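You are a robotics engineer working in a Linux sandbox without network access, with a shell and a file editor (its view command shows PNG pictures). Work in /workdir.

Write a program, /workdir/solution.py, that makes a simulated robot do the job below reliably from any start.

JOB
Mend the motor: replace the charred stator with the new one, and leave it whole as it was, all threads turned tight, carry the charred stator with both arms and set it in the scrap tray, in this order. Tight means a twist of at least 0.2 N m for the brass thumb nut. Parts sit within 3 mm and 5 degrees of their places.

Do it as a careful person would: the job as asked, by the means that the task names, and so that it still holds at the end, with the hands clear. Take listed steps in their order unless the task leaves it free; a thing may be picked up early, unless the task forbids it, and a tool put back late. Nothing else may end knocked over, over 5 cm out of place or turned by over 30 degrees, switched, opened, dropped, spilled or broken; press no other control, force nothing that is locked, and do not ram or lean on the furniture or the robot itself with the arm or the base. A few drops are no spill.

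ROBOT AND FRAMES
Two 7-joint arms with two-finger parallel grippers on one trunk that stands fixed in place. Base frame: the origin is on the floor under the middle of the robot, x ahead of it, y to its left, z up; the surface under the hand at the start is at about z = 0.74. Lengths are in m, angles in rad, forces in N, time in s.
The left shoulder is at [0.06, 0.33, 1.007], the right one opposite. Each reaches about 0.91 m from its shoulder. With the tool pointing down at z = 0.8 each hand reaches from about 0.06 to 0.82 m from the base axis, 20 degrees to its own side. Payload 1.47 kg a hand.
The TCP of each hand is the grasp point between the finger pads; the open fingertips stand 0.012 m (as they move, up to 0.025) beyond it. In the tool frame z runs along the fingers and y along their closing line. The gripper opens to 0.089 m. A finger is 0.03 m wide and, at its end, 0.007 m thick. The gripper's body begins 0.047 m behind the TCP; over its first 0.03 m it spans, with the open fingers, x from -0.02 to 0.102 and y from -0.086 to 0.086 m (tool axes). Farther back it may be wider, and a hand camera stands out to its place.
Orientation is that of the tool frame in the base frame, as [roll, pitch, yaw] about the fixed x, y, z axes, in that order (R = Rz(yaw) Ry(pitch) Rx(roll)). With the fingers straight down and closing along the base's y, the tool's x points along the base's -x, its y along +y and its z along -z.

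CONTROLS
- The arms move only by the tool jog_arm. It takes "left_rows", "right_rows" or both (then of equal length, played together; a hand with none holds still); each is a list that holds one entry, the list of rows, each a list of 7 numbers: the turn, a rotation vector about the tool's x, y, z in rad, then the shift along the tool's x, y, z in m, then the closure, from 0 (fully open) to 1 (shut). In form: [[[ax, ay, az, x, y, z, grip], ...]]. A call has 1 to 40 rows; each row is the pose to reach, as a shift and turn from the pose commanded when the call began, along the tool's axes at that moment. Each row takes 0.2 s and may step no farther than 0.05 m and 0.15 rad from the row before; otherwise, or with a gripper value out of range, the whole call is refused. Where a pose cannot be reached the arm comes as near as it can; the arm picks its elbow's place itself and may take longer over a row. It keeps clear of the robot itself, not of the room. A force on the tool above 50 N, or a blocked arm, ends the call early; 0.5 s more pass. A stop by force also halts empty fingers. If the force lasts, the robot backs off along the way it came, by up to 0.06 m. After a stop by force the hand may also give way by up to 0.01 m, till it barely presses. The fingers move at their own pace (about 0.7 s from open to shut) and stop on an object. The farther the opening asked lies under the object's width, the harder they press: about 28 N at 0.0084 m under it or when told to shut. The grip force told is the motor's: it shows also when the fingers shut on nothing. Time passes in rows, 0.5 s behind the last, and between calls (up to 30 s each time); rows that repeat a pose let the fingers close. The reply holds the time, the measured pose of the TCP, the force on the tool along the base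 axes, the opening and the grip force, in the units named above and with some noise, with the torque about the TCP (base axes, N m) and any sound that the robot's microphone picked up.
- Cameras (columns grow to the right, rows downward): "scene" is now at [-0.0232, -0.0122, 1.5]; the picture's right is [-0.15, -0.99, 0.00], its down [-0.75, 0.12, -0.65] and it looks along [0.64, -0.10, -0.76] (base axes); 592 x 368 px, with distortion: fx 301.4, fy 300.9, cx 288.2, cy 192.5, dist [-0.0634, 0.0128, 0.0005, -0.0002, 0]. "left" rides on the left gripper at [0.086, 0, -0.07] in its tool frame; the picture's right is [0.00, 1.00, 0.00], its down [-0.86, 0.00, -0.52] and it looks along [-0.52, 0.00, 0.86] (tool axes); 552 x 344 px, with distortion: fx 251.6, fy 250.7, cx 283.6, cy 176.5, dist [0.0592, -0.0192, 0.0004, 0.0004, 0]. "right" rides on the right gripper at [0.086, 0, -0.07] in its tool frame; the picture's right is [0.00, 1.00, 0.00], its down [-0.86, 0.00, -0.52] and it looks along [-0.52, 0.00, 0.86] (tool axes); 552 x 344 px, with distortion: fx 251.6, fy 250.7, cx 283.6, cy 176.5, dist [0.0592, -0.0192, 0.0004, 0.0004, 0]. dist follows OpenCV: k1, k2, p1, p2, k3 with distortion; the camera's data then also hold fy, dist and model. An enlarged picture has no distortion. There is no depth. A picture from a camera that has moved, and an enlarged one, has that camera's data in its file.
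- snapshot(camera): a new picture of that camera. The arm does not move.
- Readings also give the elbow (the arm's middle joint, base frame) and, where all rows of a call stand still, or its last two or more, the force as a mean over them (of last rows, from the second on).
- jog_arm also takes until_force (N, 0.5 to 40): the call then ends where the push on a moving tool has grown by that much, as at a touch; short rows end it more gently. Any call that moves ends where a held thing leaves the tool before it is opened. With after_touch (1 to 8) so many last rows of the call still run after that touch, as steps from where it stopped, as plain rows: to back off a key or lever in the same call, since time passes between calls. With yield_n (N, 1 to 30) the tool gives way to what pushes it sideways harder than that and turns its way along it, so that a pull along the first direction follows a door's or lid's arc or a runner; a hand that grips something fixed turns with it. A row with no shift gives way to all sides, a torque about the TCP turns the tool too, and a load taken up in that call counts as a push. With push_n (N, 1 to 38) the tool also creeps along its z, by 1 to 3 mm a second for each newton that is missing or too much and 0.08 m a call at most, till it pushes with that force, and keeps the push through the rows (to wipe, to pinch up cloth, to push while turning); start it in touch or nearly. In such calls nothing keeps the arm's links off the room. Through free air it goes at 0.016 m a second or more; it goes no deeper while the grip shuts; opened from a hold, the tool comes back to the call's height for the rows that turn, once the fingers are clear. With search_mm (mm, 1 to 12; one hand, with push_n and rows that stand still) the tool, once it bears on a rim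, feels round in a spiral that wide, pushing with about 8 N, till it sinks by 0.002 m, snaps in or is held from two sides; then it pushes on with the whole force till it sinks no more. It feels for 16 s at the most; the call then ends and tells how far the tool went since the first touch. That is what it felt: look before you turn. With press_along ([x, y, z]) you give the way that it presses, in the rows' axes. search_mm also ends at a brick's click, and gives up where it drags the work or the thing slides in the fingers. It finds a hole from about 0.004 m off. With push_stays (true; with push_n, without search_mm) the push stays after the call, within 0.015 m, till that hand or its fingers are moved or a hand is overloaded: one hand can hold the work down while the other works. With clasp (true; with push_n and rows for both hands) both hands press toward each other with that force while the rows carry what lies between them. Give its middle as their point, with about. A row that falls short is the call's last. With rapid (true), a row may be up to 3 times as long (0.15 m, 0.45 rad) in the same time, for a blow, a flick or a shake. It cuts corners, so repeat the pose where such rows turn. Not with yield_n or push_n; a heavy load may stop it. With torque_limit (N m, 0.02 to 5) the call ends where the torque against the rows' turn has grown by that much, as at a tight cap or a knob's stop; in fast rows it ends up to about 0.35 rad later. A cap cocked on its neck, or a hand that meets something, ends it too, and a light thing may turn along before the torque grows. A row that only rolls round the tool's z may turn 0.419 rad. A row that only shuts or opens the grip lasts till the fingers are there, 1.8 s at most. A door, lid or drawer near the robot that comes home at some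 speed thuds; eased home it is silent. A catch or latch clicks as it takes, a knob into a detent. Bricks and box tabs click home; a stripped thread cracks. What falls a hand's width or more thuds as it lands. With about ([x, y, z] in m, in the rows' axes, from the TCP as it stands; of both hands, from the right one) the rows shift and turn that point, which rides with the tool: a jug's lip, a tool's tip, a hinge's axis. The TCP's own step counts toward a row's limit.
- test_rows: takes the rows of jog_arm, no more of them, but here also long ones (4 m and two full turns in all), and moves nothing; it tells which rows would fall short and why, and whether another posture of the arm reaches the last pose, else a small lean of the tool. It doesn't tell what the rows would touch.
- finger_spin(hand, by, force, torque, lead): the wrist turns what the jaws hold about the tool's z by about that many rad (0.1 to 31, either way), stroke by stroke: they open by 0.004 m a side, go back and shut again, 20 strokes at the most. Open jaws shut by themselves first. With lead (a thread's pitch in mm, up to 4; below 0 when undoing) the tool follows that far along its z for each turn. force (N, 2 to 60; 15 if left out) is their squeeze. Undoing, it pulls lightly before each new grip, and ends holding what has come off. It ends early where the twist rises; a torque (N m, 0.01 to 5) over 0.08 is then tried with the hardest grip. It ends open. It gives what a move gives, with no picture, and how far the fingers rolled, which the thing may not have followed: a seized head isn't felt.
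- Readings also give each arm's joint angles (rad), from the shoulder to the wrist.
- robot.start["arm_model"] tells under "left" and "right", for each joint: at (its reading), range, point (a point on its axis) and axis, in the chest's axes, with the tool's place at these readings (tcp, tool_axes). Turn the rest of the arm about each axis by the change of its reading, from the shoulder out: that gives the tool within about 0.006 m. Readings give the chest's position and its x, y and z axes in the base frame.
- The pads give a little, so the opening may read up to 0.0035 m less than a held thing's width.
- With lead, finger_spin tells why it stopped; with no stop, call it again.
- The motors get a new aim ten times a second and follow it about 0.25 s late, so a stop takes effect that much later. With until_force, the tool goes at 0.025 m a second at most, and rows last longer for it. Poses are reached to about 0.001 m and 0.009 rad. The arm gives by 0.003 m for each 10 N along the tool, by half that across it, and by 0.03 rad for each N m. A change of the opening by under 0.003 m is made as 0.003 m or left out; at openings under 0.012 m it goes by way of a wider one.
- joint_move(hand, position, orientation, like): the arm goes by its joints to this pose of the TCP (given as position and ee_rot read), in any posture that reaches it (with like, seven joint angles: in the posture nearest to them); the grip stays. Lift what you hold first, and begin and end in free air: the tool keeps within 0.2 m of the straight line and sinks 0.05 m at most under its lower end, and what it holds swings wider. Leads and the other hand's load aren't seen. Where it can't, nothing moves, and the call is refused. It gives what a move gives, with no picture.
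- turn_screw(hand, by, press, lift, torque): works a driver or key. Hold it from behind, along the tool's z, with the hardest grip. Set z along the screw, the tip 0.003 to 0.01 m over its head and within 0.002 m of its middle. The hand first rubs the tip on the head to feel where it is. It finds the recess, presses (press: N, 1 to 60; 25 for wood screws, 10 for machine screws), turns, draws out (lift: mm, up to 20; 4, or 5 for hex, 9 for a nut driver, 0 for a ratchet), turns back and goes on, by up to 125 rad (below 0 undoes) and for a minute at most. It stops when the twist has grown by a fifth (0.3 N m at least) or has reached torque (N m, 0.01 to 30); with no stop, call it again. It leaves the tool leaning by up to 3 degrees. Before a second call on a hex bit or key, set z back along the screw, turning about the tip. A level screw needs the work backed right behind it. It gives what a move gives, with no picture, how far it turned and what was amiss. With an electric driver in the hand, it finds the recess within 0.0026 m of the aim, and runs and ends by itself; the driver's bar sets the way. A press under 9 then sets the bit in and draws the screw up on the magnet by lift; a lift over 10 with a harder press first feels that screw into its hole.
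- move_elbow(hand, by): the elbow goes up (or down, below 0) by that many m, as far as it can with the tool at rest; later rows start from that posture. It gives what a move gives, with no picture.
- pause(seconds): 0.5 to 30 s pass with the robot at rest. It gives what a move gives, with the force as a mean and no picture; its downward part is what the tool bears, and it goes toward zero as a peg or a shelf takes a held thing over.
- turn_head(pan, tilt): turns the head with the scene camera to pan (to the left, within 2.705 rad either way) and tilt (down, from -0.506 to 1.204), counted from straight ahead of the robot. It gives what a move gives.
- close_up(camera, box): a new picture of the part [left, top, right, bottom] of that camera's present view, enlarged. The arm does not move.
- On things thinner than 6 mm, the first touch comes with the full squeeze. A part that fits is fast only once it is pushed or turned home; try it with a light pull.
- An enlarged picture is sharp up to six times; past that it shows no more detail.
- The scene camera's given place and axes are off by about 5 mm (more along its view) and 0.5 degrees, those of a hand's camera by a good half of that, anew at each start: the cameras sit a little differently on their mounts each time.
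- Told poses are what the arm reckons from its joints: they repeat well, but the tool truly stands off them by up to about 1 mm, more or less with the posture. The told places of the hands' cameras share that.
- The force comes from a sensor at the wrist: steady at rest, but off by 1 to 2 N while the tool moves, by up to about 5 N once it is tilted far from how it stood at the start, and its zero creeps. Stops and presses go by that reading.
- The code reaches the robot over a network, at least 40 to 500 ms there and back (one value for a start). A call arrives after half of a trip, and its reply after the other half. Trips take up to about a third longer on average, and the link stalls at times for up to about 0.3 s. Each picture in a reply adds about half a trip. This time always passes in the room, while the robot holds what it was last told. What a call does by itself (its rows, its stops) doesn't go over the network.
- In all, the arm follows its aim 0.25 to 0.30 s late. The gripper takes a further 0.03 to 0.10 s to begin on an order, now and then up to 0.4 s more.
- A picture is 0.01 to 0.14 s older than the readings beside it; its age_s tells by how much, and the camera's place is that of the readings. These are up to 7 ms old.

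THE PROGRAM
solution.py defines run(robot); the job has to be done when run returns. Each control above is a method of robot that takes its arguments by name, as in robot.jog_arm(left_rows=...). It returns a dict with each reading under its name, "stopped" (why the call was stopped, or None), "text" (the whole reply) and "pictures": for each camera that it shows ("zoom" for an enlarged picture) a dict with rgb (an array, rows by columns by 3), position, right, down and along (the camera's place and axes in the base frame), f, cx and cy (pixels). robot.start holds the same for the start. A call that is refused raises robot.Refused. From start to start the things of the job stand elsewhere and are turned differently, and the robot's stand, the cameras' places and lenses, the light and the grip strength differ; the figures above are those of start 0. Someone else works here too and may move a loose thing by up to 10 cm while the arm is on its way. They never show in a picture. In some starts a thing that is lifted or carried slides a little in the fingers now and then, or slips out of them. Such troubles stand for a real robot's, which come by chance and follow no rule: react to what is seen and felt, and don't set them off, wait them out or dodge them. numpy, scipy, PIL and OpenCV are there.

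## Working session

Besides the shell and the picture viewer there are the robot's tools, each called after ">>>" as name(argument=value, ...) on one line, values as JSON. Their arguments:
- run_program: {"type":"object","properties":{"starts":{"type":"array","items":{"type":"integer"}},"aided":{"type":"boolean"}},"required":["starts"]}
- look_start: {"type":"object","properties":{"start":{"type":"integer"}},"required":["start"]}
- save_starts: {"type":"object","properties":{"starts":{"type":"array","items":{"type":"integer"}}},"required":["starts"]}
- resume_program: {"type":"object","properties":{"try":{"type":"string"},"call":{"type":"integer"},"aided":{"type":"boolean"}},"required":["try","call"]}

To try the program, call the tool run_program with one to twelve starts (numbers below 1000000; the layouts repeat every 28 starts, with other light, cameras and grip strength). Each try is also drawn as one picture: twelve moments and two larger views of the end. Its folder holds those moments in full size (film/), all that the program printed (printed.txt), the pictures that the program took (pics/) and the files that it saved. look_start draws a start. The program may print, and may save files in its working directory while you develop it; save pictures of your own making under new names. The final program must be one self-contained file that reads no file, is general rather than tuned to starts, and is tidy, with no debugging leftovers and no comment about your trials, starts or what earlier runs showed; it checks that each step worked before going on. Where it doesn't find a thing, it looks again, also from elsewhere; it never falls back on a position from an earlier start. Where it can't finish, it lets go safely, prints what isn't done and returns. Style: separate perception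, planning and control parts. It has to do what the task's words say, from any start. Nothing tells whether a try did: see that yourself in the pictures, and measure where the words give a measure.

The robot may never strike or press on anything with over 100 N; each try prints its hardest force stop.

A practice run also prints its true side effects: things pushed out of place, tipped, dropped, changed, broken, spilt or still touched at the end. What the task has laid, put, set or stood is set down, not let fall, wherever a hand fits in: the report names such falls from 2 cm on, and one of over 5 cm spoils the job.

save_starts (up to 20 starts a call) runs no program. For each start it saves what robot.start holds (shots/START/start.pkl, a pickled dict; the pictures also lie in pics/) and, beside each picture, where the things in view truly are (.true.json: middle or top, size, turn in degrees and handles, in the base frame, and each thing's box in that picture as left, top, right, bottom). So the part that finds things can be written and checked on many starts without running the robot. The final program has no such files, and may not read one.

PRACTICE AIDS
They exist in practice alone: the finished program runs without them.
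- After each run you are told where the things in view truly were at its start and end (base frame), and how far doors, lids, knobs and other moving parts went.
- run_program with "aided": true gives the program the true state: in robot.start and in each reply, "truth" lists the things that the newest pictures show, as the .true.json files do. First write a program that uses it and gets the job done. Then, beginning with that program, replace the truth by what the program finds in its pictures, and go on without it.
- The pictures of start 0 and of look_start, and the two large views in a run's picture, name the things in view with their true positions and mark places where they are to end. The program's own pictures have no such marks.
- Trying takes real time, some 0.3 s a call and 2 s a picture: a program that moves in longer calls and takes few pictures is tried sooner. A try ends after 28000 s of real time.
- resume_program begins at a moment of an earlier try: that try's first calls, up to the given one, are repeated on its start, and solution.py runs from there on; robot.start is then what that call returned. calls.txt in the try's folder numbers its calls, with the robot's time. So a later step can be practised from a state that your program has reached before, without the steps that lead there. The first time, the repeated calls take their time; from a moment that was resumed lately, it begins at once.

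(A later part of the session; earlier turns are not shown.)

```bash
cd /workdir && ls && wc -l src/*.py && cat mk.sh && ls dev && ls runs | tail -5
```

```text
__pycache__
dev
mk.sh
mont.py
pics
runs
shots
solution.py
src
src_ctx5
start0
summ.py
  106 src/00_head.py
  346 src/10_see.py
  483 src/20_plan.py
  443 src/30_control.py
  566 src/40_job.py
 1944 total
#!/bin/bash
cd /workdir; if [ "$1" = final ]; then cat src/*.py > solution.py; else cat src/*.py dev/hooks.py "$@" > solution.py; fi; python3 -m py_compile solution.py && python3 -m pyflakes solution.py 2>/dev/null | head; wc -l solution.py
base.py
c1.py
core.py
e1.py
e2.py
e3.py
e4.py
e5.py
e6.py
e7.py
e8.py
e9.py
ed.py
f1.py
f2.py
f3.py
f4.py
f5.py
f6.py
feas.py
feas2.py
g1.py
g2.py
g3.py
hooks.py
layouts.pkl
lg.sh
lib.py
rep.sh
slides.py
t_brass.py
t_brass2.py
t_cal.py
t_cov.py
t_hough.py
t_pick.py
t_plan.py
t_prof.py
t_ring.py
t_stud.py
t_survey.py
top.py
030_start2
030_start4
030_start6
030_start8
030_start9
```

```bash
cd /workdir && cat src/00_head.py src/10_see.py
```

```text
"""Mend the fan motor: swap its charred stator for the new one and scrap the charred one.

The file has four parts: perception (pictures to places), planning (places to poses), control
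(poses to robot calls) and the job, which runs the steps in their order and checks each one.
Lengths are in m, angles in rad, forces in N. Places are in the robot's base frame, and the place
of a round thing is the middle of its top.
"""
from contextlib import suppress
from dataclasses import dataclass, replace
from itertools import product

import cv2
import numpy as np
from scipy.optimize import least_squares
from scipy.spatial.transform import Rotation

UP = np.array([0.0, 0.0, 1.0])
THIRD = 2 * np.pi / 3

# Sizes of the things. A name that ends in _Z is the height of a top above the floor.
TABLE_Z = 0.74
MOTOR_RADIUS, STUD_CIRCLE, DOME_RADIUS = 0.098, 0.088, 0.074
CORE_Z, RIM_Z, FLANGE_Z, DOME_Z, BEARING_Z, STUD_Z = 0.789, 0.793, 0.797, 0.8085, 0.810, 0.811
NUT_Z, HUB_Z, SHAFT_Z = 0.825, 0.829, 0.865
NUT_HEIGHT, BEARING_HEIGHT, COVER_HEIGHT, STATOR_HEIGHT = 0.028, 0.011, 0.036, 0.12
HEAD_RADIUS, HEAD_HEIGHT, STEM_RADIUS = 0.012, 0.012, 0.0065  # of a thumb nut
STATOR_RADIUS, STATOR_WEIGHT, COVER_WEIGHT = 0.076, 17.0, 3.2
BLOCK_RADIUS, BLOCK_Z, BLOCK_LIFT = 0.045, 0.77, 0.014
TRAY_HALF, TRAY_WALL, TRAY_RIM_Z, TRAY_FLOOR_Z = 0.11, 0.003, 0.775, 0.744
LEAD, THREAD_TURN = 0.001 / (2 * np.pi), 40.0  # rise per rad, and the turn from loose to seated
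TIGHT = 0.2  # N m


class Trouble(Exception):
    """A step that could not be done."""


def unit(angle):
    """The level unit vector with this bearing."""
    return np.array([np.cos(angle), np.sin(angle), 0.0])


def wrap(angle, period=2 * np.pi):
    return (angle + period / 2) % period - period / 2


def at_height(points, z):
    return np.asarray(points) * [1, 1, 0] + z * UP


def apart(a, b):
    """The level distance between points."""
    return np.linalg.norm((np.asarray(a) - b)[..., :2], axis=-1)


def direction(start, end):
    """The bearing of the way from start to end."""
    way = np.asarray(end) - start
    return np.arctan2(way[..., 1], way[..., 0])


def height_of(name):
    """Of a small part; the nuts go by the numbers of their studs."""
    return BEARING_HEIGHT if name == "bearing" else NUT_HEIGHT


def triad(centre, yaw, z):
    """The three places on the stud circle."""
    return [at_height(centre + STUD_CIRCLE * unit(yaw + k * THIRD), z) for k in range(3)]


@dataclass(frozen=True)
class Part:
    """A loose nut or bearing: the point under its middle on what it rests on, and the way from its
    lower end to its upper end as it is meant to stand."""

    foot: np.ndarray
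    axis: np.ndarray

    @property
    def upright(self):
        return self.axis[2] > 0.5

    @property
    def lying(self):
        return abs(self.axis[2]) < 0.5


@dataclass(frozen=True)
class Tray:
    """The square tray; its yaw lies within 45 degrees of straight ahead."""

    middle: np.ndarray
    yaw: float

    @property
    def axes(self):
        """The normals of its far wall and of its left wall."""
        return np.array([unit(self.yaw), unit(self.yaw + np.pi / 2)])

    def distance(self, points):
        beyond = np.abs((np.asarray(points) - self.middle) @ self.axes.T) - TRAY_HALF
        return np.linalg.norm(np.maximum(beyond, 0), axis=-1)

    def slid(self, legs):
        return Tray(self.middle + np.asarray(legs) @ self.axes, self.yaw)


# ------------------------------------------------------------------------------------------------
# Perception
# ------------------------------------------------------------------------------------------------

# Tones (log brightness, redness, yellowness) less those of the table's wood, and their spreads.
MAROON = (-0.43, 0.34, -0.165), (0.35, 0.14, 0.10)
ZINC = (-0.22, -0.19, -0.25), (0.30, 0.08, 0.08)
WINDINGS = (-0.90, 0.00, -0.15), (0.50, 0.30, 0.25)
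WOOD = (0.0, 0.0, 0.0), (0.35, 0.08, 0.08)

# Round things as level circles: radius, height above the thing's top, and whether the picture
# turns brighter (1), darker (-1) or either (0) outward across the circle.
SHAFT_END = ((0.0045, 0.0, 1), (0.0075, 0.0, 0))
NUT = ((0.0030, 0.0, 1), (HEAD_RADIUS, 0.0, 0))
UPTURNED_NUT = ((0.0033, 0.0, 1), (STEM_RADIUS, 0.0, 0), (HEAD_RADIUS, HEAD_HEIGHT - NUT_HEIGHT, 0))
STUD = ((0.0020, 0.0, 0), (0.0030, -0.001, 0))
HOLE = ((0.0040, 0.0, 0),)
BEARING = ((0.0083, 0.0, 1), (0.0168, 0.0, 0))
COVER = ((0.0085, 0.0, 0), (0.0225, -0.0035, 0), (MOTOR_RADIUS, FLANGE_Z - HUB_Z, 0))
HOUSING = ((0.078, -0.001, 0), (0.085, 0.0, 0), (0.0945, 0.0, 0), (MOTOR_RADIUS, 0.0, 0))
STATOR = SHAFT_END + ((STATOR_RADIUS, -0.08, 0),)
MOTOR = SHAFT_END + ((MOTOR_RADIUS, FLANGE_Z - SHAFT_Z, 0),)
BLOCK = ((0.0100, 0.0, 1), (0.0432, 0.0, 0))
LEAST_SCORE = 0.45


class View:
    """A picture with its camera; mount corrects the told place (3) and axes (3) of the camera."""

    def __init__(self, picture, mount=np.zeros(6)):
        self.picture = picture
        told = np.array([picture["right"], picture["down"], picture["along"]], float).T
        self.position = np.array(picture["position"], float) + told @ mount[:3]
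        self.axes = told @ Rotation.from_rotvec(mount[3:]).as_matrix()

    def project(self, points):
        local = (np.asarray(points) - self.position) @ self.axes
        depth = np.maximum(local[..., 2], 1e-3)
        x, y = np.clip(local[..., 0] / depth, -1.6, 1.6), np.clip(local[..., 1] / depth, -1.6, 1.6)
        k1, k2, p1, p2, k3 = self.picture.get("dist", (0, 0, 0, 0, 0))
        r2 = x * x + y * y
        k = 1 + r2 * (k1 + r2 * (k2 + r2 * k3))
        u = x * k + 2 * p1 * x * y + p2 * (r2 + 2 * x * x)
        v = y * k + p1 * (r2 + 2 * y * y) + 2 * p2 * x * y
        f = self.picture["f"]
        return np.stack([f * u + self.picture["cx"],
                         self.picture.get("fy", f) * v + self.picture["cy"]], -1)

    def shows(self, points, margin=2):
        pixels = self.project(points)
        size = np.array(self.picture["rgb"].shape[1::-1])
        return np.all((pixels >= margin) & (pixels <= size - 1 - margin), -1)

    def colours(self, points):
        """The colours at a two-dimensional array of points."""
        pixels = self.project(points).astype(np.float32)
        rgb = np.asarray(self.picture["rgb"], np.float32)
        return np.maximum(cv2.remap(rgb, pixels, None, cv2.INTER_CUBIC, None, cv2.BORDER_REPLICATE), 0)

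    def tones(self, points):
        logs = np.log(self.colours(points) + 4)
        return np.stack([logs.mean(-1), logs[..., 0] - logs[..., 1], logs[..., 1] - logs[..., 2]], -1)

    def cast(self, point, z):
        """The point of this height that the given one hides, or is hidden by."""
        return self.position + (point - self.position) * (z - self.position[2]) / (point[2] - self.position[2])

    def pixel_size(self, point):
        return float((point - self.position) @ self.axes[:, 2]) / self.picture["f"]


def level_grid(centre, half, step):
    """A square of level points round the centre; its first index runs along x."""
    ticks = np.arange(-int(half / step), int(half / step) + 1) * step
    return centre + np.stack(np.broadcast_arrays(ticks[:, None], ticks[None, :], 0.0), -1)


def mean_under(image, kernel):
    kernel = np.asarray(kernel, np.float32)
    return cv2.filter2D(image.astype(np.float32), -1, kernel / np.abs(kernel).sum(),
                        borderType=cv2.BORDER_CONSTANT)


def likeness(tones, wood, kind):
    return np.exp(-0.5 * (((tones - wood - kind[0]) / kind[1]) ** 2).sum(-1))


def peak(score):
    return np.unravel_index(np.argmax(score), score.shape)


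def square_size(offsets, yaw):
    """Half the side of the square of this yaw on which each offset lies."""
    return np.maximum(np.abs(offsets @ unit(yaw)), np.abs(offsets @ unit(yaw + np.pi / 2)))


class Survey:
    """The table as the head sees it, good to a few centimetres."""

    STEP = 0.004

    def __init__(self, view):
        self.view = view
        self.grid = level_grid(np.array([0.65, -0.05, TABLE_Z]), 0.8, self.STEP)
        self.shown = view.shows(self.grid) & (np.abs(self.grid[..., 0] - 0.68) < 0.36)
        self.tones = view.tones(self.grid)
        tones = self.tones[self.shown & (np.abs(self.grid[..., 1]) < 0.5)]
        tones = tones[tones[:, 2] > np.median(tones[:, 2])]
        self.wood = np.median(tones[tones[:, 0] > np.median(tones[:, 0])], 0)
        self.bare = likeness(self.tones, self.wood, WOOD) * self.shown
        self.around = level_grid(np.zeros(3), 0.2, self.STEP)

    def _layer(self, z, kind):
        return likeness(self.view.tones(self.grid + (z - TABLE_Z) * UP), self.wood, kind) * self.shown

    def _disc(self, z, kind, radius, allowed=True):
        """The best disc of this kind that has bare wood before and beside it."""
        distance = np.linalg.norm(self.around, axis=-1)
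        before = (np.abs(distance - radius - 0.03) < 0.015) & (self.around[..., 0] < 0)
        score = (mean_under(self._layer(z, kind), distance < radius)
                 * np.sqrt(np.maximum(mean_under(self.bare, before), 0)) * allowed)
        best = peak(score)
        return self.grid[best].copy() if score[best] > 0.25 else None

    def motor(self):
        return self._disc(0.80, MAROON, MOTOR_RADIUS)

    def stator(self, others):
        """The stator that stands free, apart from the other things."""
        allowed = np.all([apart(self.grid, other) > 0.14 for other in others], 0)
        return self._disc(0.79, WINDINGS, STATOR_RADIUS, allowed)

    def tray(self):
        zinc = self._layer(0.76, ZINC)
        found = []
        for yaw in np.radians(np.arange(-45, 45, 5)):
            size = square_size(self.around, yaw)
            corners = (size < TRAY_HALF) & (np.linalg.norm(self.around, axis=-1) > TRAY_HALF)
            score = (mean_under(zinc, size < TRAY_HALF) * mean_under(zinc, corners)
                     * mean_under(self.bare, np.abs(size - TRAY_HALF - 0.02) < 0.01))
            found.append((score.max(), yaw, self.grid[peak(score)].copy()))
        score, yaw, middle = max(found, key=lambda f: f[0])
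        return Tray(middle, yaw) if score > 0.05 else None

    def front_edge(self, motor):
        """How far the table reaches from the motor's middle toward the robot."""
        reach = np.arange(MOTOR_RADIUS + 0.04, 0.4, 0.002)
        across = np.linspace(-0.3, 0.3, 61)
        points = motor + np.stack(np.broadcast_arrays(-reach[:, None], across[None, :], 0.0), -1)
        brightness = np.percentile(self.view.tones(points)[..., 0], 70, axis=1)
        darker = np.flatnonzero(brightness < np.maximum.accumulate(brightness) - 0.16)
        return reach[darker[0] if len(darker) else -1]


def ring_scores(view, rings, grid, step):
    """For each point of a level grid, how well the rings round it lie on edges (up to 1)."""
    middle = grid[len(grid) // 2, len(grid) // 2]
    faint = 0.02 * step / view.pixel_size(middle)
    total = 0.0
    for radius, rise, sign in rings:
        pad = int(radius / step) + 3
        plane = level_grid(middle + rise * UP, (len(grid) // 2 + pad + 0.5) * step, step)
        tones = cv2.GaussianBlur(view.tones(plane), (0, 0), 0.8) * view.shows(plane)[..., None]
        gx, gy = np.gradient(tones, axis=(0, 1)) * cv2.erode(view.shows(plane).astype(np.uint8), None)[..., None]
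        offsets = level_grid(np.zeros(3), (pad + 0.5) * step, step)
        band = np.maximum(1 - np.abs(np.linalg.norm(offsets, axis=-1) - radius) / step, 0)
        angle = np.arctan2(offsets[..., 1], offsets[..., 0])
        if sign:
            size = sign * np.sqrt(gx[..., 0] ** 2 + gy[..., 0] ** 2 + 4 * faint ** 2)
            parts = (gx[..., 0] / size, np.cos(angle)), (gy[..., 0] / size, np.sin(angle))
        else:
            size = (gx ** 2 + gy ** 2).sum(-1) + faint ** 2
            parts = (((gx ** 2 - gy ** 2).sum(-1) / size, np.cos(2 * angle)),
                     (2 * (gx * gy).sum(-1) / size, np.sin(2 * angle)))
        for field, wave in parts:
            total = total + mean_under(field, band * wave)[pad:-pad, pad:-pad] * np.abs(band * wave).sum() / band.sum()
    return total / len(rings)


def edge_offsets(view, points, normals, sign, width):
    """How far along each normal the nearest strong edge lies, and how strong it is."""
    ticks = np.linspace(-width, width, 25)
    samples = points[:, None] + ticks[None, :, None] * normals[:, None]
    slope = np.gradient(cv2.GaussianBlur(view.colours(samples), (7, 1), 1.5), axis=1)
    strength = np.maximum(sign * slope.mean(-1), 0) if sign else np.linalg.norm(slope, axis=-1) / 1.7
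    best = np.argmax(strength * np.exp(-(ticks / width) ** 2), 1)
    top = strength[np.arange(len(points)), best]
    near = np.maximum(strength - 0.6 * top[:, None], 0) * (np.abs(np.arange(25) - best[:, None]) <= 5) + 1e-9
    return near @ ticks / near.sum(1), top / (top + 1.5) * view.shows(points, 4)


def robust_solve(matrix, values, weights, priors, scale):
    """Least squares that drops outliers; priors are the spreads of the unknowns about zero."""
    trust = weights
    for _ in range(6):
        normal = matrix.T @ (matrix * trust[:, None]) + np.diag((scale / np.asarray(priors)) ** 2)
        solution = np.linalg.solve(normal, matrix.T @ (values * trust))
        trust = weights / (1 + ((values - matrix @ solution) / scale) ** 2) ** 2
    return solution


def fit_rings(view, rings, centre, z_spread=1e-5):
    """Move the centre till the rings lie on the picture's edges to a fraction of a pixel."""
    centre = np.array(centre, float)
    for _ in range(3):
        pixel, rows, values, weights = view.pixel_size(centre), [], [], []
        for index, (radius, rise, sign) in enumerate(rings):
            count = int(np.clip(2 * np.pi * radius / pixel, 36, 240))
            normals = np.array([unit(a) for a in np.arange(count) * 2 * np.pi / count])
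            points = centre + rise * UP + radius * normals
            width = min(max(3 * pixel, 0.05 * min(radius, 0.012)), 0.7 * radius)
            offsets, strength = edge_offsets(view, points, normals, sign, width)
            rays = points - view.position
            rows.append(np.c_[normals[:, :2], -(rays * normals).sum(1) / rays[:, 2],
                              np.tile(np.eye(len(rings))[index], (count, 1))])
            values.append(offsets)
            weights.append(strength)
        centre += robust_solve(np.vstack(rows), np.concatenate(values), np.concatenate(weights),
                               [0.01, 0.01, z_spread] + [0.0002] * len(rings), 0.5 * pixel)[:3]
    return centre


def find_rings(view, rings, guess, span, others=(), rival=None):
    """The place of a round thing within span of the guess and apart from the others, or None.
    It is None too if the rival's rings fit better."""
    if not view.shows(guess, -150):
        return None
    radii = [ring[0] for ring in rings]
    step = max(0.7 * view.pixel_size(guess), min(max(radii) / 30, 0.0004), min(radii) / 60)
    grid = level_grid(guess, span, step)
    scores = ring_scores(view, rings, grid, step)
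    for other in others:
        scores[apart(grid, view.cast(other, guess[2])) < 0.02] = 0
    best, least = peak(scores), max(LEAST_SCORE, ring_scores(view, rival, grid, step).max() if rival else 0)
    return fit_rings(view, rings, grid[best]) if scores[best] > least else None


def find_triad(view, rings, centre):
    """The yaw of three round things on the stud circle about the centre."""
    step = 0.7 * view.pixel_size(centre)
    grid = level_grid(centre, STUD_CIRCLE + 0.004, step)
    slack = np.ones((2 * int(0.0012 / step) + 1,) * 2)
    scores = cv2.dilate(ring_scores(view, rings, grid, step).astype(np.float32), slack)
    yaws = np.arange(-THIRD / 2, THIRD / 2, 0.002)
    angles = yaws[:, None] + THIRD * np.arange(3)
    cells = np.rint(STUD_CIRCLE / step * np.array([np.cos(angles), np.sin(angles)])).astype(int)
    total = scores[tuple(cells + len(grid) // 2)].sum(1)
    return yaws[np.argmax(np.convolve(np.tile(total, 3), np.ones(9), "same")[len(yaws):-len(yaws)])]


def triad_yaw(centre, guess, points):
    """The yaw that the points found on the stud circle give, or None if there are none."""
    errors = [wrap(direction(centre, point) - guess, THIRD) for point in points
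              if point is not None and abs(apart(point, centre) - STUD_CIRCLE) < 0.0025]
    return guess + np.median(errors) if errors else None


def find_lying_nut(view, guess, span, others=()):
    """A nut that lies on its side on the level of the guess, by the T of its brass outline, or None."""
    step, z = max(view.pixel_size(guess), 0.0004), guess[2] + HEAD_RADIUS
    grid = level_grid(at_height(guess, z), span + 0.025, step)
    around = level_grid(np.zeros(3), 0.025, step)
    tones, shown = view.tones(grid), view.shows(grid)
    hue = tones[..., 2] - tones[..., 1]
    brass = np.clip((hue - np.median(hue[shown]) - 0.03) / 0.12, 0, 1) * shown
    allowed = np.all([apart(grid, guess) < span] + [apart(grid, view.cast(other, z)) > 0.022 for other in others], 0)

    def match(inside):
        beside = cv2.dilate(inside.astype(np.uint8), np.ones((2 * int(0.004 / step) + 1,) * 2)) > inside
        score = (mean_under(brass, inside) - mean_under(brass, beside)) * allowed
        return score.max(), grid[peak(score)]

    found = []
    for yaw in np.arange(0, 2 * np.pi, 0.06):
        along, across = around @ unit(yaw), np.abs(around @ unit(yaw + np.pi / 2))
        radius = np.where(along > NUT_HEIGHT / 2 - HEAD_HEIGHT, HEAD_RADIUS, STEM_RADIUS)
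        found.append((*match((np.abs(along) < NUT_HEIGHT / 2) & (across < radius)), yaw))
    score, middle, yaw = max(found, key=lambda f: f[0])
    as_disc, _ = match(np.linalg.norm(around, axis=-1) < HEAD_RADIUS)
    return Part(at_height(middle, guess[2]), unit(yaw)) if score > max(as_disc, 0.35) else None


def find_tray(view, guess, span, turn):
    """The tray by the line between its grey rim and the warm wood round it, or None."""
    step, middle = 0.003, at_height(guess.middle, TRAY_RIM_Z)
    grid, around = level_grid(middle, span + 0.18, step), level_grid(np.zeros(3), 0.18, step)
    warmth, shown = view.tones(grid)[..., 1:].sum(-1), view.shows(grid)
    warmth = np.clip(warmth, *np.percentile(warmth[shown], [10, 70]))
    warmth = (warmth - (warmth.min() + warmth.max()) / 2) * shown
    found = []
    for yaw in guess.yaw + np.arange(-turn, turn, 0.03):
        beyond = square_size(around, yaw) - TRAY_HALF
        score = mean_under(warmth, np.sign(beyond) * (np.abs(beyond) < 0.012)) * (apart(grid, middle) < span)
        found.append((score.max(), yaw, grid[peak(score)]))
    score, yaw, middle = max(found, key=lambda f: f[0])
    if score < 0.06:
        return None
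    for width in (0.007, 0.005, 0.004):
        normals = np.repeat([unit(yaw + k * np.pi / 2) for k in range(4)], 40, 0)
        along = np.tile(np.linspace(-0.085, 0.085, 40), 4)
        points = middle + TRAY_HALF * normals + along[:, None] * np.cross(UP, normals)
        offsets, strength = edge_offsets(view, points, normals, 0, width)
        *shift, twist, _ = robust_solve(np.c_[normals[:, :2], -along, np.ones(len(along))], offsets,
                                        strength, [0.01, 0.01, 0.1, 0.003], 0.0015)
        middle, yaw = middle + [*shift, 0], yaw + twist
    return Tray(at_height(middle, TABLE_Z), wrap(yaw, np.pi / 2))


def crossing(rays):
    """The point nearest to rays, each given by two points."""
    matrix, values = np.zeros((3, 3)), np.zeros(3)
    for origin, through in rays:
        way = (through - origin) / np.linalg.norm(through - origin)
        across = np.eye(3) - np.outer(way, way)
        matrix, values = matrix + across, values + across @ origin
    return np.linalg.solve(matrix, values)


def fit_mount(pictures, shaft, yaw):
    """How a hand camera sits on its mount, from pictures of the shut motor at several rolls.

    Gives the mount, the motor's middle and its yaw, or None if too few marks were seen.
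    """
    def marks(centre, turn, play=np.zeros(3)):
        return [at_height(centre + play, SHAFT_Z)] + triad(centre, turn, NUT_Z)

    seen = []
    for picture in pictures:
        view = View(picture)
        for index, mark in enumerate(marks(shaft, yaw)):
            found = find_rings(view, NUT if index else SHAFT_END, mark, 0.012)
            if found is not None:
                seen.append((picture, index, view.project(found)))

    def misses(x):
        points = marks(shaft + [*x[6:8], 0], yaw + x[8], np.r_[x[9:], 0])
        pixels = [View(picture, x[:6]).project(points[index]) - pixel for picture, index, pixel in seen]
        return np.r_[x / ([0.003] * 3 + [0.006] * 3 + [0.05, 0.05, 0.5, 0.0003, 0.0003]), np.ravel(pixels) / 0.3]

    rough = least_squares(misses, np.zeros(11), x_scale=0.001, loss="soft_l1")
    fit = least_squares(misses, rough.x, x_scale=0.001, loss="cauchy", f_scale=2.0)
    if np.sum(np.linalg.norm(fit.fun[11:].reshape(-1, 2), axis=1) < 2.5) < 8:
        return None
    return fit.x[:6], shaft + [*fit.x[6:8], 0], yaw + fit.x[8]
```

```bash
cd /workdir && cat src/20_plan.py
```

```text
# ------------------------------------------------------------------------------------------------
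# Planning
# ------------------------------------------------------------------------------------------------

SIDE = {"left": 1, "right": -1}
OPEN = 0.089
REACH = 0.628  # from shoulder to wrist, a little short of a straight arm
WRIST_TURN = 2.85  # of the heading, either way from the arm's bearing
TRAVEL_Z = 0.935  # a hand at this height clears all that stands on the table
CAMERA, CAMERA_LEAN = np.array([0.086, 0.0, -0.07]), 0.54  # at this lean it looks straight down
SEARCH = 0.14  # how far from its last place a thing is sought
FREE_SHIFT = 0.03  # what was moved no farther than this needs no putting back

# The gripper's knuckles, body, wrist and camera as balls in the tool frame: x, y, z and a radius
# that takes in the room they should have. LOAD does the same for a small part in the fingers.
GRIPPER = np.array([[0, 0.04, -0.06, 0.037], [0, -0.04, -0.06, 0.037], [0, 0, -0.10, 0.055],
                    [0, 0, -0.16, 0.06], [0, 0, -0.22, 0.06],
                    [0.05, 0, -0.072, 0.04], [0.085, 0, -0.072, 0.04], [0.085, 0, -0.10, 0.04]])
LOAD = np.array([[0, 0, 0.03, 0.025]])


class Pose:
    """A pose of the tool. The camera stands out toward the heading, the fingers lean that way by
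    lean, and roll turns the tool about the fingers' axis. The position may be many points."""

    def __init__(self, position, heading, lean=0.0, roll=0.0):
        self.position, self.angles = np.array(position, float), np.array([heading, lean, roll], float)
        self.axes = Rotation.from_euler("ZYZ", [heading, np.pi - lean, np.pi + roll]).as_matrix()

    def shifted(self, shift):
        return Pose(self.position + shift, *self.angles)

    def backed(self, distance):
        return self.shifted(-distance * self.axes[:, 2])

    def blend(self, other, share):
        return Pose(self.position + share * (other.position - self.position),
                    *(self.angles + share * (other.angles - self.angles)))


def shoulder(hand):
    return np.array([0.06, 0.33 * SIDE[hand], 1.007])


def bearing(hand, points):
    return direction(shoulder(hand), points)


def stretch(hand, pose):
    """How far the wrist is from the shoulder at this pose; infinite where it cannot turn so far."""
    axis = pose.axes[:, 2]
    way = pose.position - 0.2468 * axis - shoulder(hand)
    length = np.hypot(way @ axis, np.linalg.norm(np.cross(way, axis), axis=-1) - 0.076)
    return np.where(np.abs(pose.angles[0] - bearing(hand, pose.position)) < WRIST_TURN, length, np.inf)


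def within_reach(hand, pose, limit=REACH + 0.012):
    """The pose, drawn toward the shoulder if it lies too far out."""
    while limit < stretch(hand, pose) < np.inf:
        pose = pose.shifted(-0.002 * unit(bearing(hand, pose.position)))
    return pose


def clearances(pose, balls, posts):
    """How far each ball's middle is beside and above each post. A post is a row that holds the
    middle of its top and its radius."""
    middles = (pose.position + balls[:, :3] @ pose.axes.T)[:, None]
    return apart(middles, posts[:, :3]) - posts[:, 3], middles[..., 2] - posts[:, 2]


def crowding(pose, opening, posts):
    """How much room the gripper and its open fingers lack among the posts."""
    fingers = [[x, side * (opening / 2 + out), z, 0.005] for x in (-0.015, 0, 0.015) for side in (-1, 1)
               for out, z in ((-0.005, 0.022), (0.007, 0.022), (0.01, 0.0), (0.014, -0.025))]
    balls = np.vstack([GRIPPER, fingers])
    beside, above = clearances(pose, balls, posts)
    gaps = np.hypot(np.maximum(beside, 0), np.maximum(above, 0)) + np.minimum(np.maximum(beside, above), 0)
    return np.maximum(balls[:, 3:] - gaps, 0).max(0).sum()


def low_way(start, goal, posts):
    """Poses from over the start to over the goal that carry a small part as low as the posts allow,
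    so that it would not fall far."""
    length, balls = apart(start.position, goal.position), np.vstack([GRIPPER, LOAD])
    shares = np.linspace(0, 1, 2 + int(max(length / 0.018, np.abs(goal.angles - start.angles).sum() / 0.125)))
    poses, heights = [start.blend(goal, share) for share in shares], []
    posts = np.vstack([posts, [*at_height(start.position, TABLE_Z + 0.012), 1.0]])
    for pose in poses:
        beside, above = clearances(pose, balls, posts)
        heights.append(pose.position[2] + np.max((balls[:, 3:] - above) * (beside < balls[:, 3:]), initial=0))
    heights = np.max(heights - 1.2 * length * np.abs(shares[:, None] - shares), 1)
    return [Pose(at_height(pose.position, z), *pose.angles) for pose, z in zip(poses, heights)]


def look_pose(hand, target, rise=0.0, aside=0.0):
    """The pose at which the hand's camera looks straight down on the target, or beside it."""
    heading = bearing(hand, target)
    camera = at_height(target, max(target[2] + 0.165, 1.005) + rise) + aside * unit(heading + np.pi / 2)
    pose = Pose(camera, heading, CAMERA_LEAN)
    return within_reach(hand, pose.shifted(-pose.axes @ CAMERA), REACH)


def search_places(guess, motor):
    """Points of the table to look down on for a lost part: where it was, then all round there."""
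    middle = at_height(guess, TABLE_Z)
    around = [middle + distance * unit(angle) for distance in (0.1, 0.2) for angle in np.arange(6) * np.pi / 3]
    return [middle] + [place for place in around if -0.22 < place[0] - motor[0] < 0.08]


def calibration_pose(hand, shaft, roll):
    """A pose that points the fingers at the motor, so that it stays in view at any roll."""
    poses = [Pose(at_height(shaft, HUB_Z), bearing(hand, shaft), lean, roll).backed(0.14)
             for lean in np.arange(0.2, 0.75, 0.05)]
    return next((pose for pose in poses if stretch(hand, pose) < REACH), poses[-1])


@dataclass(frozen=True)
class Pinch:
    """How one hand holds a thing of this width, with the fingers down to this depth under its top."""

    hand: str
    width: float
    depth: float
    lean: float = 0.0
    ahead: float = 0.0  # from the thing's middle to that of the fingertips, along the hand's heading
    turn: float = 0.0  # of the hand's heading from the thing's
    gap: float = 0.006  # between each open finger and the thing

    @property
    def opening(self):
        return self.width + 2 * self.gap

    @property
    def beyond(self):
        """How far the tips of the shut fingers stand beyond the TCP."""
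        return np.interp(self.width, [0.025, 0.045, 0.06, OPEN], [0.025, 0.0235, 0.021, 0.0123])

    @property
    def tips(self):
        """The middle of the fingertips from the top: ahead, and up as the imaginary part."""
        return complex(self.ahead, 0.015 * abs(np.sin(self.lean)) - self.depth)

    def pose(self, top, heading):
        heading = heading + self.turn
        tips = top + self.tips.real * unit(heading) + self.tips.imag * UP
        return Pose(tips, heading, self.lean).backed(self.beyond)

    def low_over(self, ground):
        """The top that brings the fingertips just over this point."""
        return ground + (self.depth + 0.005) * UP

    def leaned(self, lean, shift=0.0):
        """With this lean, and with the fingertips' lower corners brought toward the thing's middle."""
        return replace(self, lean=lean, ahead=shift + 0.015 * np.cos(lean) * np.clip(1.3 * lean, 0, 0.65))

    def pitched(self, by, before, after):
        """Once the hand has pitched the thing by this angle, about a point that lies at before and
        then at after, as the tips are counted."""
        tips, lean = (self.tips - before) * np.exp(1j * by) + after, self.lean + by
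        return replace(self, lean=lean, ahead=tips.real, depth=0.015 * abs(np.sin(lean)) - tips.imag)


NUT_PINCH = Pinch("right", 0.0245, 0.0155, gap=0.005)
CARRY_DEPTH = 0.0195  # a nut that is nearly off its thread leaves room for a deeper grip
BEARING_PINCH = Pinch("right", 0.035, 0.009)
COVER_PINCH = Pinch("left", 0.045, 0.018, gap=0.008)
SHAFT_PINCH = Pinch("right", 0.015, 0.04, gap=0.012)
BLOCK_PINCH = Pinch("right", 0.045, 0.0, gap=0.0)
WALL_PINCH = Pinch("left", TRAY_WALL, 0.014, gap=0.0065)


def both_hands(upper):
    """The grip in which both hands hold a stator's shaft from opposite sides, one over the other."""
    return tuple(replace(SHAFT_PINCH, hand=hand, turn=0.0 if hand == "left" else -np.pi,
                         depth=0.0306 if hand == upper else 0.0645,
                         lean=-np.pi / 4 if hand == upper else -np.pi / 6) for hand in SIDE)


BOTH_HEADINGS = np.radians(np.arange(45, 136, 5))


def effort(grip, places, heading):
    """The greatest stretch of an arm that holds a thing at each of these places in turn."""
    return np.max([stretch(pinch.hand, pinch.pose(top, heading)) for pinch in grip for top in places], 0)


def merit(grip, places, heading, posts):
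    """Not below zero if the arms reach all the places and the grippers have room at the first."""
    spare = REACH - effort(grip, places, heading)
    lack = max(crowding(pinch.pose(places[0], heading).backed(back), pinch.opening, posts)
               for pinch in grip for back in (0.0, 0.03, 0.06))
    return 3 * min(spare, 0) + 0.02 * min(spare, 0.04) - lack


def best_heading(grip, places, headings, posts):
    """The best of these headings, and its merit."""
    middle = np.mean(headings)
    heading = max(headings, key=lambda h: merit(grip, places, h, posts) - 1e-5 * abs(h - middle))
    return heading, merit(grip, places, heading, posts)


def all_headings(hand, point):
    return bearing(hand, point) + np.linspace(-2.4, 2.4, 33)


def free_heading(pinch, places, posts):
    """The best heading for one hand on a round thing, and its merit."""
    return best_heading((pinch,), places, all_headings(pinch.hand, places[0]), posts)


def leaning(pinch, places, headings=None):
    """The pinch with the least lean that reaches all the places, at all the headings if given."""
    for lean in np.arange(0.0, 0.71, 0.05):
        if all(effort((pinch.leaned(lean),), [top], heading) < REACH for top in places
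               for heading in headings or [bearing(pinch.hand, top)]):
            break
    return pinch.leaned(lean)


def nearer_hand(point):
    return min(SIDE, key=lambda hand: apart(shoulder(hand), point))


def other_hand(hand):
    return next(other for other in SIDE if other != hand)


def plan_strokes(nut, least=0.85):
    """The pinch that turns this nut, and the least and greatest heading of its strokes."""
    hand = nearer_hand(nut)
    ahead, places = bearing(hand, nut), [at_height(nut, NUT_Z + 0.02)]
    pinch = leaning(replace(NUT_PINCH, hand=hand), places, [ahead - least, ahead + least])
    for half in np.arange(2.4, 0.3, -0.05):
        if max(effort((pinch,), places, ahead + side * half) for side in (-1, 1)) < REACH:
            break
    half = min(half, 1.0) if pinch.lean else half
    return pinch, ahead - half, ahead + half


@dataclass(frozen=True)
class Pick:
    """A way to move a loose part, counted from its foot: the pinch that takes it and its heading,
    the pinch that sets it down, and the part's axis then, for a hand that heads straight ahead."""

    pinch: Pinch
    heading: float
    after: Pinch
    axis: np.ndarray
    liking: float = 0.0


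def righting_picks(nut):
    """Picks that pitch a nut by its head: from its side onto its stem, or from its head onto its side."""
    lying, standing = complex(-0.008, HEAD_RADIUS), complex(0, NUT_HEIGHT - HEAD_HEIGHT / 2)
    for hand in SIDE:
        pinch, ahead = replace(NUT_PINCH, hand=hand, depth=-0.0025, gap=0.007), bearing(hand, nut.foot)
        if nut.lying:
            stem = direction(nut.axis, 0.0)
            for heading, head, lean, shift, by in ((stem, lying, 0.95, 0.004, -1.4),
                                                   (stem + np.pi, -lying.conjugate(), -0.45, -0.004, 1.4)):
                grip = pinch.leaned(lean, head.real + shift)
                yield Pick(grip, ahead + wrap(heading - ahead), grip.pitched(by, head, standing), UP, 0.004)
        elif not nut.upright:
            grip = pinch.leaned(0.95, 0.004)
            after = grip.pitched(-1.4, complex(0, HEAD_HEIGHT / 2), lying)
            yield from (Pick(grip, heading, after, -unit(0.0), 0.004) for heading in all_headings(hand, nut.foot))


def shifting_picks(part, pinch):
    """Picks that move a part as it lies; one that lies on its side is taken across or along."""
    for hand, lean, shift in product(SIDE, (0.0, 0.35, 0.7), (0.0, -0.007, 0.007)):
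        grip, ahead = replace(pinch, hand=hand).leaned(lean, shift), bearing(hand, part.foot)
        liking = -0.001 * lean - 0.1 * abs(shift)
        if part.lying:
            for turn, skew in product(np.arange(4) * np.pi / 2, (0.0, -0.3, 0.3)):
                heading = ahead + wrap(direction(0.0, part.axis) + turn + skew - ahead)
                yield Pick(grip, heading, grip, unit(-turn), liking - 0.003 * abs(skew) - 0.001 * abs(np.sin(turn)))
        else:
            yield from (Pick(grip, heading, grip, part.axis, liking) for heading in all_headings(hand, part.foot))


def plan_pick(name, part, posts, failed):
    """The best way to right a loose part, or else to move it, but none like those that failed."""
    def worth(pick):
        again = sum(pick.pinch.lean == other.pinch.lean and abs(wrap(pick.heading - other.heading)) < 0.25
                    for other in failed)
        return merit((pick.pinch,), [part.foot], pick.heading, posts) + pick.liking - 0.005 * again

    if name == "bearing":
        pinch = replace(BEARING_PINCH, depth=-0.002)
    elif part.upright:
        pinch = replace(NUT_PINCH, depth=CARRY_DEPTH - NUT_HEIGHT)
    else:
        pinch = replace(NUT_PINCH, width=0.026, depth=-0.0025, gap=0.008)
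    return max([*righting_picks(part), *shifting_picks(part, pinch)], key=worth)


def plan_put(pinch, axis, present, foot, posts):
    """The heading at which to set a part down, near the present one, and its merit. A part that is
    left lying should be easy to right."""
    def worth(heading):
        now = merit((pinch,), [pinch.low_over(foot)], heading, posts) - 2e-4 * abs(heading - present)
        part = Part(foot, Rotation.from_rotvec(heading * UP).apply(axis))
        if not part.lying:
            return now
        return now + max(merit((pick.pinch,), [foot], pick.heading, posts) for pick in righting_picks(part))

    heading = max(all_headings(pinch.hand, foot)[::2], key=worth)
    return heading, worth(heading)


def plan_carry(start, goal, height, posts):
    """The two-hand grip for a stator's way from start to goal, and its heading at both ends."""
    plans = []
    for upper in SIDE:
        grip = both_hands(upper)
        (first, here), (last, there) = [best_heading(grip, [top, at_height(top, height)], BOTH_HEADINGS, posts)
                                        for top in (start, goal)]
        plans.append((here + there, grip, first, last))
    worth, *plan = max(plans, key=lambda p: p[0])
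    if worth < -0.05:
        raise Trouble("the hands cannot both reach the stator's shaft")
    return plan


def spiral(step, turns):
    """Level shifts to feel for a hole with, nearest first."""
    return [np.zeros(3)] + [ring * step * unit(2 * np.pi * k / (6 * ring))
                            for ring in range(1, turns + 1) for k in range(6 * ring)]


STAND_Z = TABLE_Z + STATOR_HEIGHT  # of a stator that stands on the table
SCRAP_Z = TRAY_FLOOR_Z + STATOR_HEIGHT
COVER_OFF_Z, BEARING_OFF_Z = SHAFT_Z + 0.016 + COVER_HEIGHT, SHAFT_Z + 0.012 + BEARING_HEIGHT
NUT_LOOSE_Z, NUT_OFF_Z = NUT_Z + LEAD * THREAD_TURN, STUD_Z + 0.018 + NUT_HEIGHT
OVER_MOTOR_Z, OVER_TRAY_Z = STUD_Z + 0.008 + STATOR_HEIGHT, TRAY_RIM_Z + 0.018 + STATOR_HEIGHT


def two_hands_reach(points, low, high, moved=True):
    """Whether both hands reach a stator's shaft at these points, with more to spare if it has yet
    to be moved there."""
    places = [at_height(points, low), at_height(points, high)]
    efforts = [effort(both_hands(upper), places, heading) for upper in SIDE for heading in BOTH_HEADINGS]
    return np.min(efforts, 0) < np.where(moved, REACH - 0.003, REACH + 0.006)


def scrap_place(tray):
    """Where in the tray the stator goes: toward the right arm, which has the longer way."""
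    return at_height(tray.middle - 0.02 * tray.axes[1], SCRAP_Z)


class Bench:
    """What is known of the table: the things on it and the spots kept free for later steps."""

    def __init__(self, motor, stator, tray, depth):
        self.motor, self.yaw, self.tray, self.cover = motor, 0.0, tray, None
        self.depth, self.front = depth, motor[0] - depth  # of the table before the motor; its edge
        self.stators = {"new": stator}  # those outside the motor
        self.off = set()  # the other parts that are off the motor
        self.parked = {}  # where the nuts and the bearing are while they are off and in no hand
        self.kept = {}

    def studs(self):
        """The tops of the studs, or of the nuts that are on them."""
        return [at_height(stud, STUD_Z if index in self.off else NUT_Z)
                for index, stud in enumerate(triad(self.motor, self.yaw, 0.0))]

    def posts(self, *without):
        """What a gripper could meet above the table, but for the things at the given places."""
        if "cover" in self.off:
            motor = [(BEARING_Z if "bearing" not in self.off else FLANGE_Z, 0.018), (RIM_Z, MOTOR_RADIUS)]
        else:
            motor = [(HUB_Z, 0.023), (DOME_Z, DOME_RADIUS), (FLANGE_Z, MOTOR_RADIUS)]
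        posts = [(at_height(self.motor, z), radius) for z, radius in motor + [(SHAFT_Z, 0.008)]]
        posts += [(top, HEAD_RADIUS if top[2] > STUD_Z else 0.004) for top in self.studs()]
        for top in self.stators.values():
            posts += [(top, 0.008), (top - 0.07 * UP, STATOR_RADIUS)]
        posts += [(top, 0.018) for top in self.parked.values()]
        if "new" not in self.stators:
            posts += [(at_height(self.kept["new"], BLOCK_Z), BLOCK_RADIUS)]
        if self.cover is not None:
            posts += [(self.cover, 0.023), (self.cover + (DOME_Z - HUB_Z) * UP, MOTOR_RADIUS)]
        rim = at_height(self.tray.middle, TRAY_RIM_Z)
        posts += [(rim + (TRAY_HALF - 0.01) * side + along * np.cross(UP, side), 0.011)
                  for side in (*self.tray.axes, *-self.tray.axes) for along in np.linspace(-0.1, 0.1, 15)]
        return np.array([[*top, radius] for top, radius in posts if all(apart(top, place) > 0.01 for place in without)])

    def ground(self, point):
        """The height of what a small part at this point rests on."""
        distance = apart(point, self.motor)
        if distance < MOTOR_RADIUS and "cover" in self.off:
            return CORE_Z if distance < STATOR_RADIUS else RIM_Z
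        if distance < MOTOR_RADIUS:
            return DOME_Z if distance < DOME_RADIUS else FLANGE_Z
        return TABLE_Z if self.tray.distance(point) > 0 else TRAY_FLOOR_Z

    def is_handy(self, top, pinch):
        """Whether an upright part there is out of the way on the table, and this pinch can take it."""
        clear = all(apart(top, spot) > STATOR_RADIUS + 0.019 for spot in self.kept.values())
        return clear and self.ground(top) == TABLE_Z and free_heading(pinch, [top], self.posts(top))[1] > -0.003

    def note_stud(self, place):
        """The motor stands loose, and work on a nut may turn it a little."""
        self.yaw += wrap(direction(self.motor, place) - self.yaw, THIRD)

    def on_table(self, points):
        """How far the points lie behind the table's front edge."""
        return points[..., 0] - self.front

    def tray_moves(self, discs):
        """All slides of the tray, along its two axes in turn, that bring it in reach of both hands."""
        ticks = [0.01 * k for k in range(-18, 11) if abs(k) != 1]
        moves = np.array([[a, b] for a in ticks for b in ticks])
        places = np.array([scrap_place(self.tray.slid(legs)) for legs in moves])
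        for legs, reached in zip(moves, two_hands_reach(places, SCRAP_Z, OVER_TRAY_Z, moves.any(1))):
            way = [self.tray.slid(legs * share) for share in ((0.5, 0), (1, 0), (1, 0.5), (1, 1))]
            corner = TRAY_HALF * np.abs(self.tray.axes[:, 0]).sum()
            gap = min([min(tray.distance(top) - radius for top, radius in discs) for tray in way]
                      + [self.on_table(tray.middle) - corner + 0.04 for tray in way])
            if reached:
                yield legs, gap

    def plan_tray(self):
        """The slide of the tray, and with it a spot where the charred stator can wait."""
        if "charred" in self.stators:
            spots = self.stators["charred"][None]
            discs, free = [(self.motor, MOTOR_RADIUS), (spots[0], STATOR_RADIUS)], np.ones(1)
        else:
            spots = level_grid(at_height(self.motor, STAND_Z) + [-0.13, 0.1, 0], 0.15, 0.005).reshape(-1, 3)
            spots = spots[(spots[:, 0] < self.motor[0] - 0.03) & two_hands_reach(spots, STAND_Z, OVER_MOTOR_Z)]
            free = np.minimum(apart(spots, self.motor) - MOTOR_RADIUS - STATOR_RADIUS, self.on_table(spots) - 0.01)
            free = np.minimum(free, apart(spots, self.stators["new"]) - 2 * STATOR_RADIUS - 0.1)
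            discs = [(self.motor, MOTOR_RADIUS)]
        plans = []
        for legs, gap in self.tray_moves(discs):
            gaps = np.minimum(free, self.tray.slid(legs).distance(spots) - STATOR_RADIUS)
            best = np.argmax(np.minimum(gaps, 0.025) + 0.002 * spots[:, 1])
            cost = 0.04 * np.linalg.norm(legs) + 0.002 * np.count_nonzero(legs)
            plans.append((min(gap, gaps[best], 0.02) - cost, legs, spots[best]))
        if not plans:
            raise Trouble("the tray cannot be brought in reach of both hands")
        return max(plans, key=lambda plan: plan[0])[1:]

    def plan_stage(self):
        """The nearest spot at which both hands reach the new stator; its own if they do there."""
        start = self.stators["new"]
        if two_hands_reach(start, start[2], OVER_MOTOR_Z, moved=False):
            return start
        spots = level_grid(start, 0.3, 0.005).reshape(-1, 3)
        reached = two_hands_reach(spots, start[2], OVER_MOTOR_Z)
        discs = [(self.motor, MOTOR_RADIUS + 0.005)] + [(top, 0.018) for top in self.parked.values()]
        discs += [(top, STATOR_RADIUS) for name, top in self.stators.items() if name != "new"]
        gap = self.on_table(spots) - BLOCK_RADIUS
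        for share in (0.4, 0.7, 1.0):
            for top, radius in discs:
                gap = np.minimum(gap, apart(start + share * (spots - start), top) - radius - STATOR_RADIUS)
        return spots[np.argmax(np.minimum(gap, 0.015) - 0.1 * apart(spots, start) + reached)]

    def plan_park(self, pinch, axis, present, later):
        """A free spot on the table before the motor, well off its edge, and the heading at which
        this pinch sets a part down there. The later pinch has to be able to take it again."""
        spots = level_grid(at_height(self.motor, TABLE_Z), 0.34, 0.005).reshape(-1, 3)
        spots = spots[(spots[:, 0] < self.motor[0] - 0.07) & (self.on_table(spots) > 0.028)]
        discs = [(self.motor, MOTOR_RADIUS)] + [(top, 0.008) for top in self.parked.values()]
        discs += [(top, STATOR_RADIUS) for top in (*self.stators.values(), *self.kept.values())]
        gap = np.min([apart(spots, top) - radius for top, radius in discs] + [self.tray.distance(spots)], 0)
        worth = np.minimum(gap, 0.038) + 0.2 * np.minimum(self.on_table(spots), 0.08) - 0.03 * apart(spots, self.motor)
        for hand in {pinch.hand, later.hand}:
            cramped = np.maximum(0.47 - apart(spots, shoulder(hand)), 0)
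            worth -= 0.1 * (cramped + np.maximum(-SIDE[hand] * spots[:, 1] - 0.13, 0))
        worth -= gap < 0.025
        posts, plans = self.posts(), []
        while worth.max() > -0.5 or not plans:
            spot = spots[np.argmax(worth)]
            heading, put = plan_put(pinch, axis, present, spot, posts)
            take = free_heading(later, [later.low_over(spot)], posts)[1] if axis[2] > 0.5 else 0.0
            plans.append((min(put, take), spot, heading))
            if min(put, take) > -0.0015:
                break
            worth -= apart(spots, spot) < 0.016
        return max(plans, key=lambda plan: plan[0])[1:]
```

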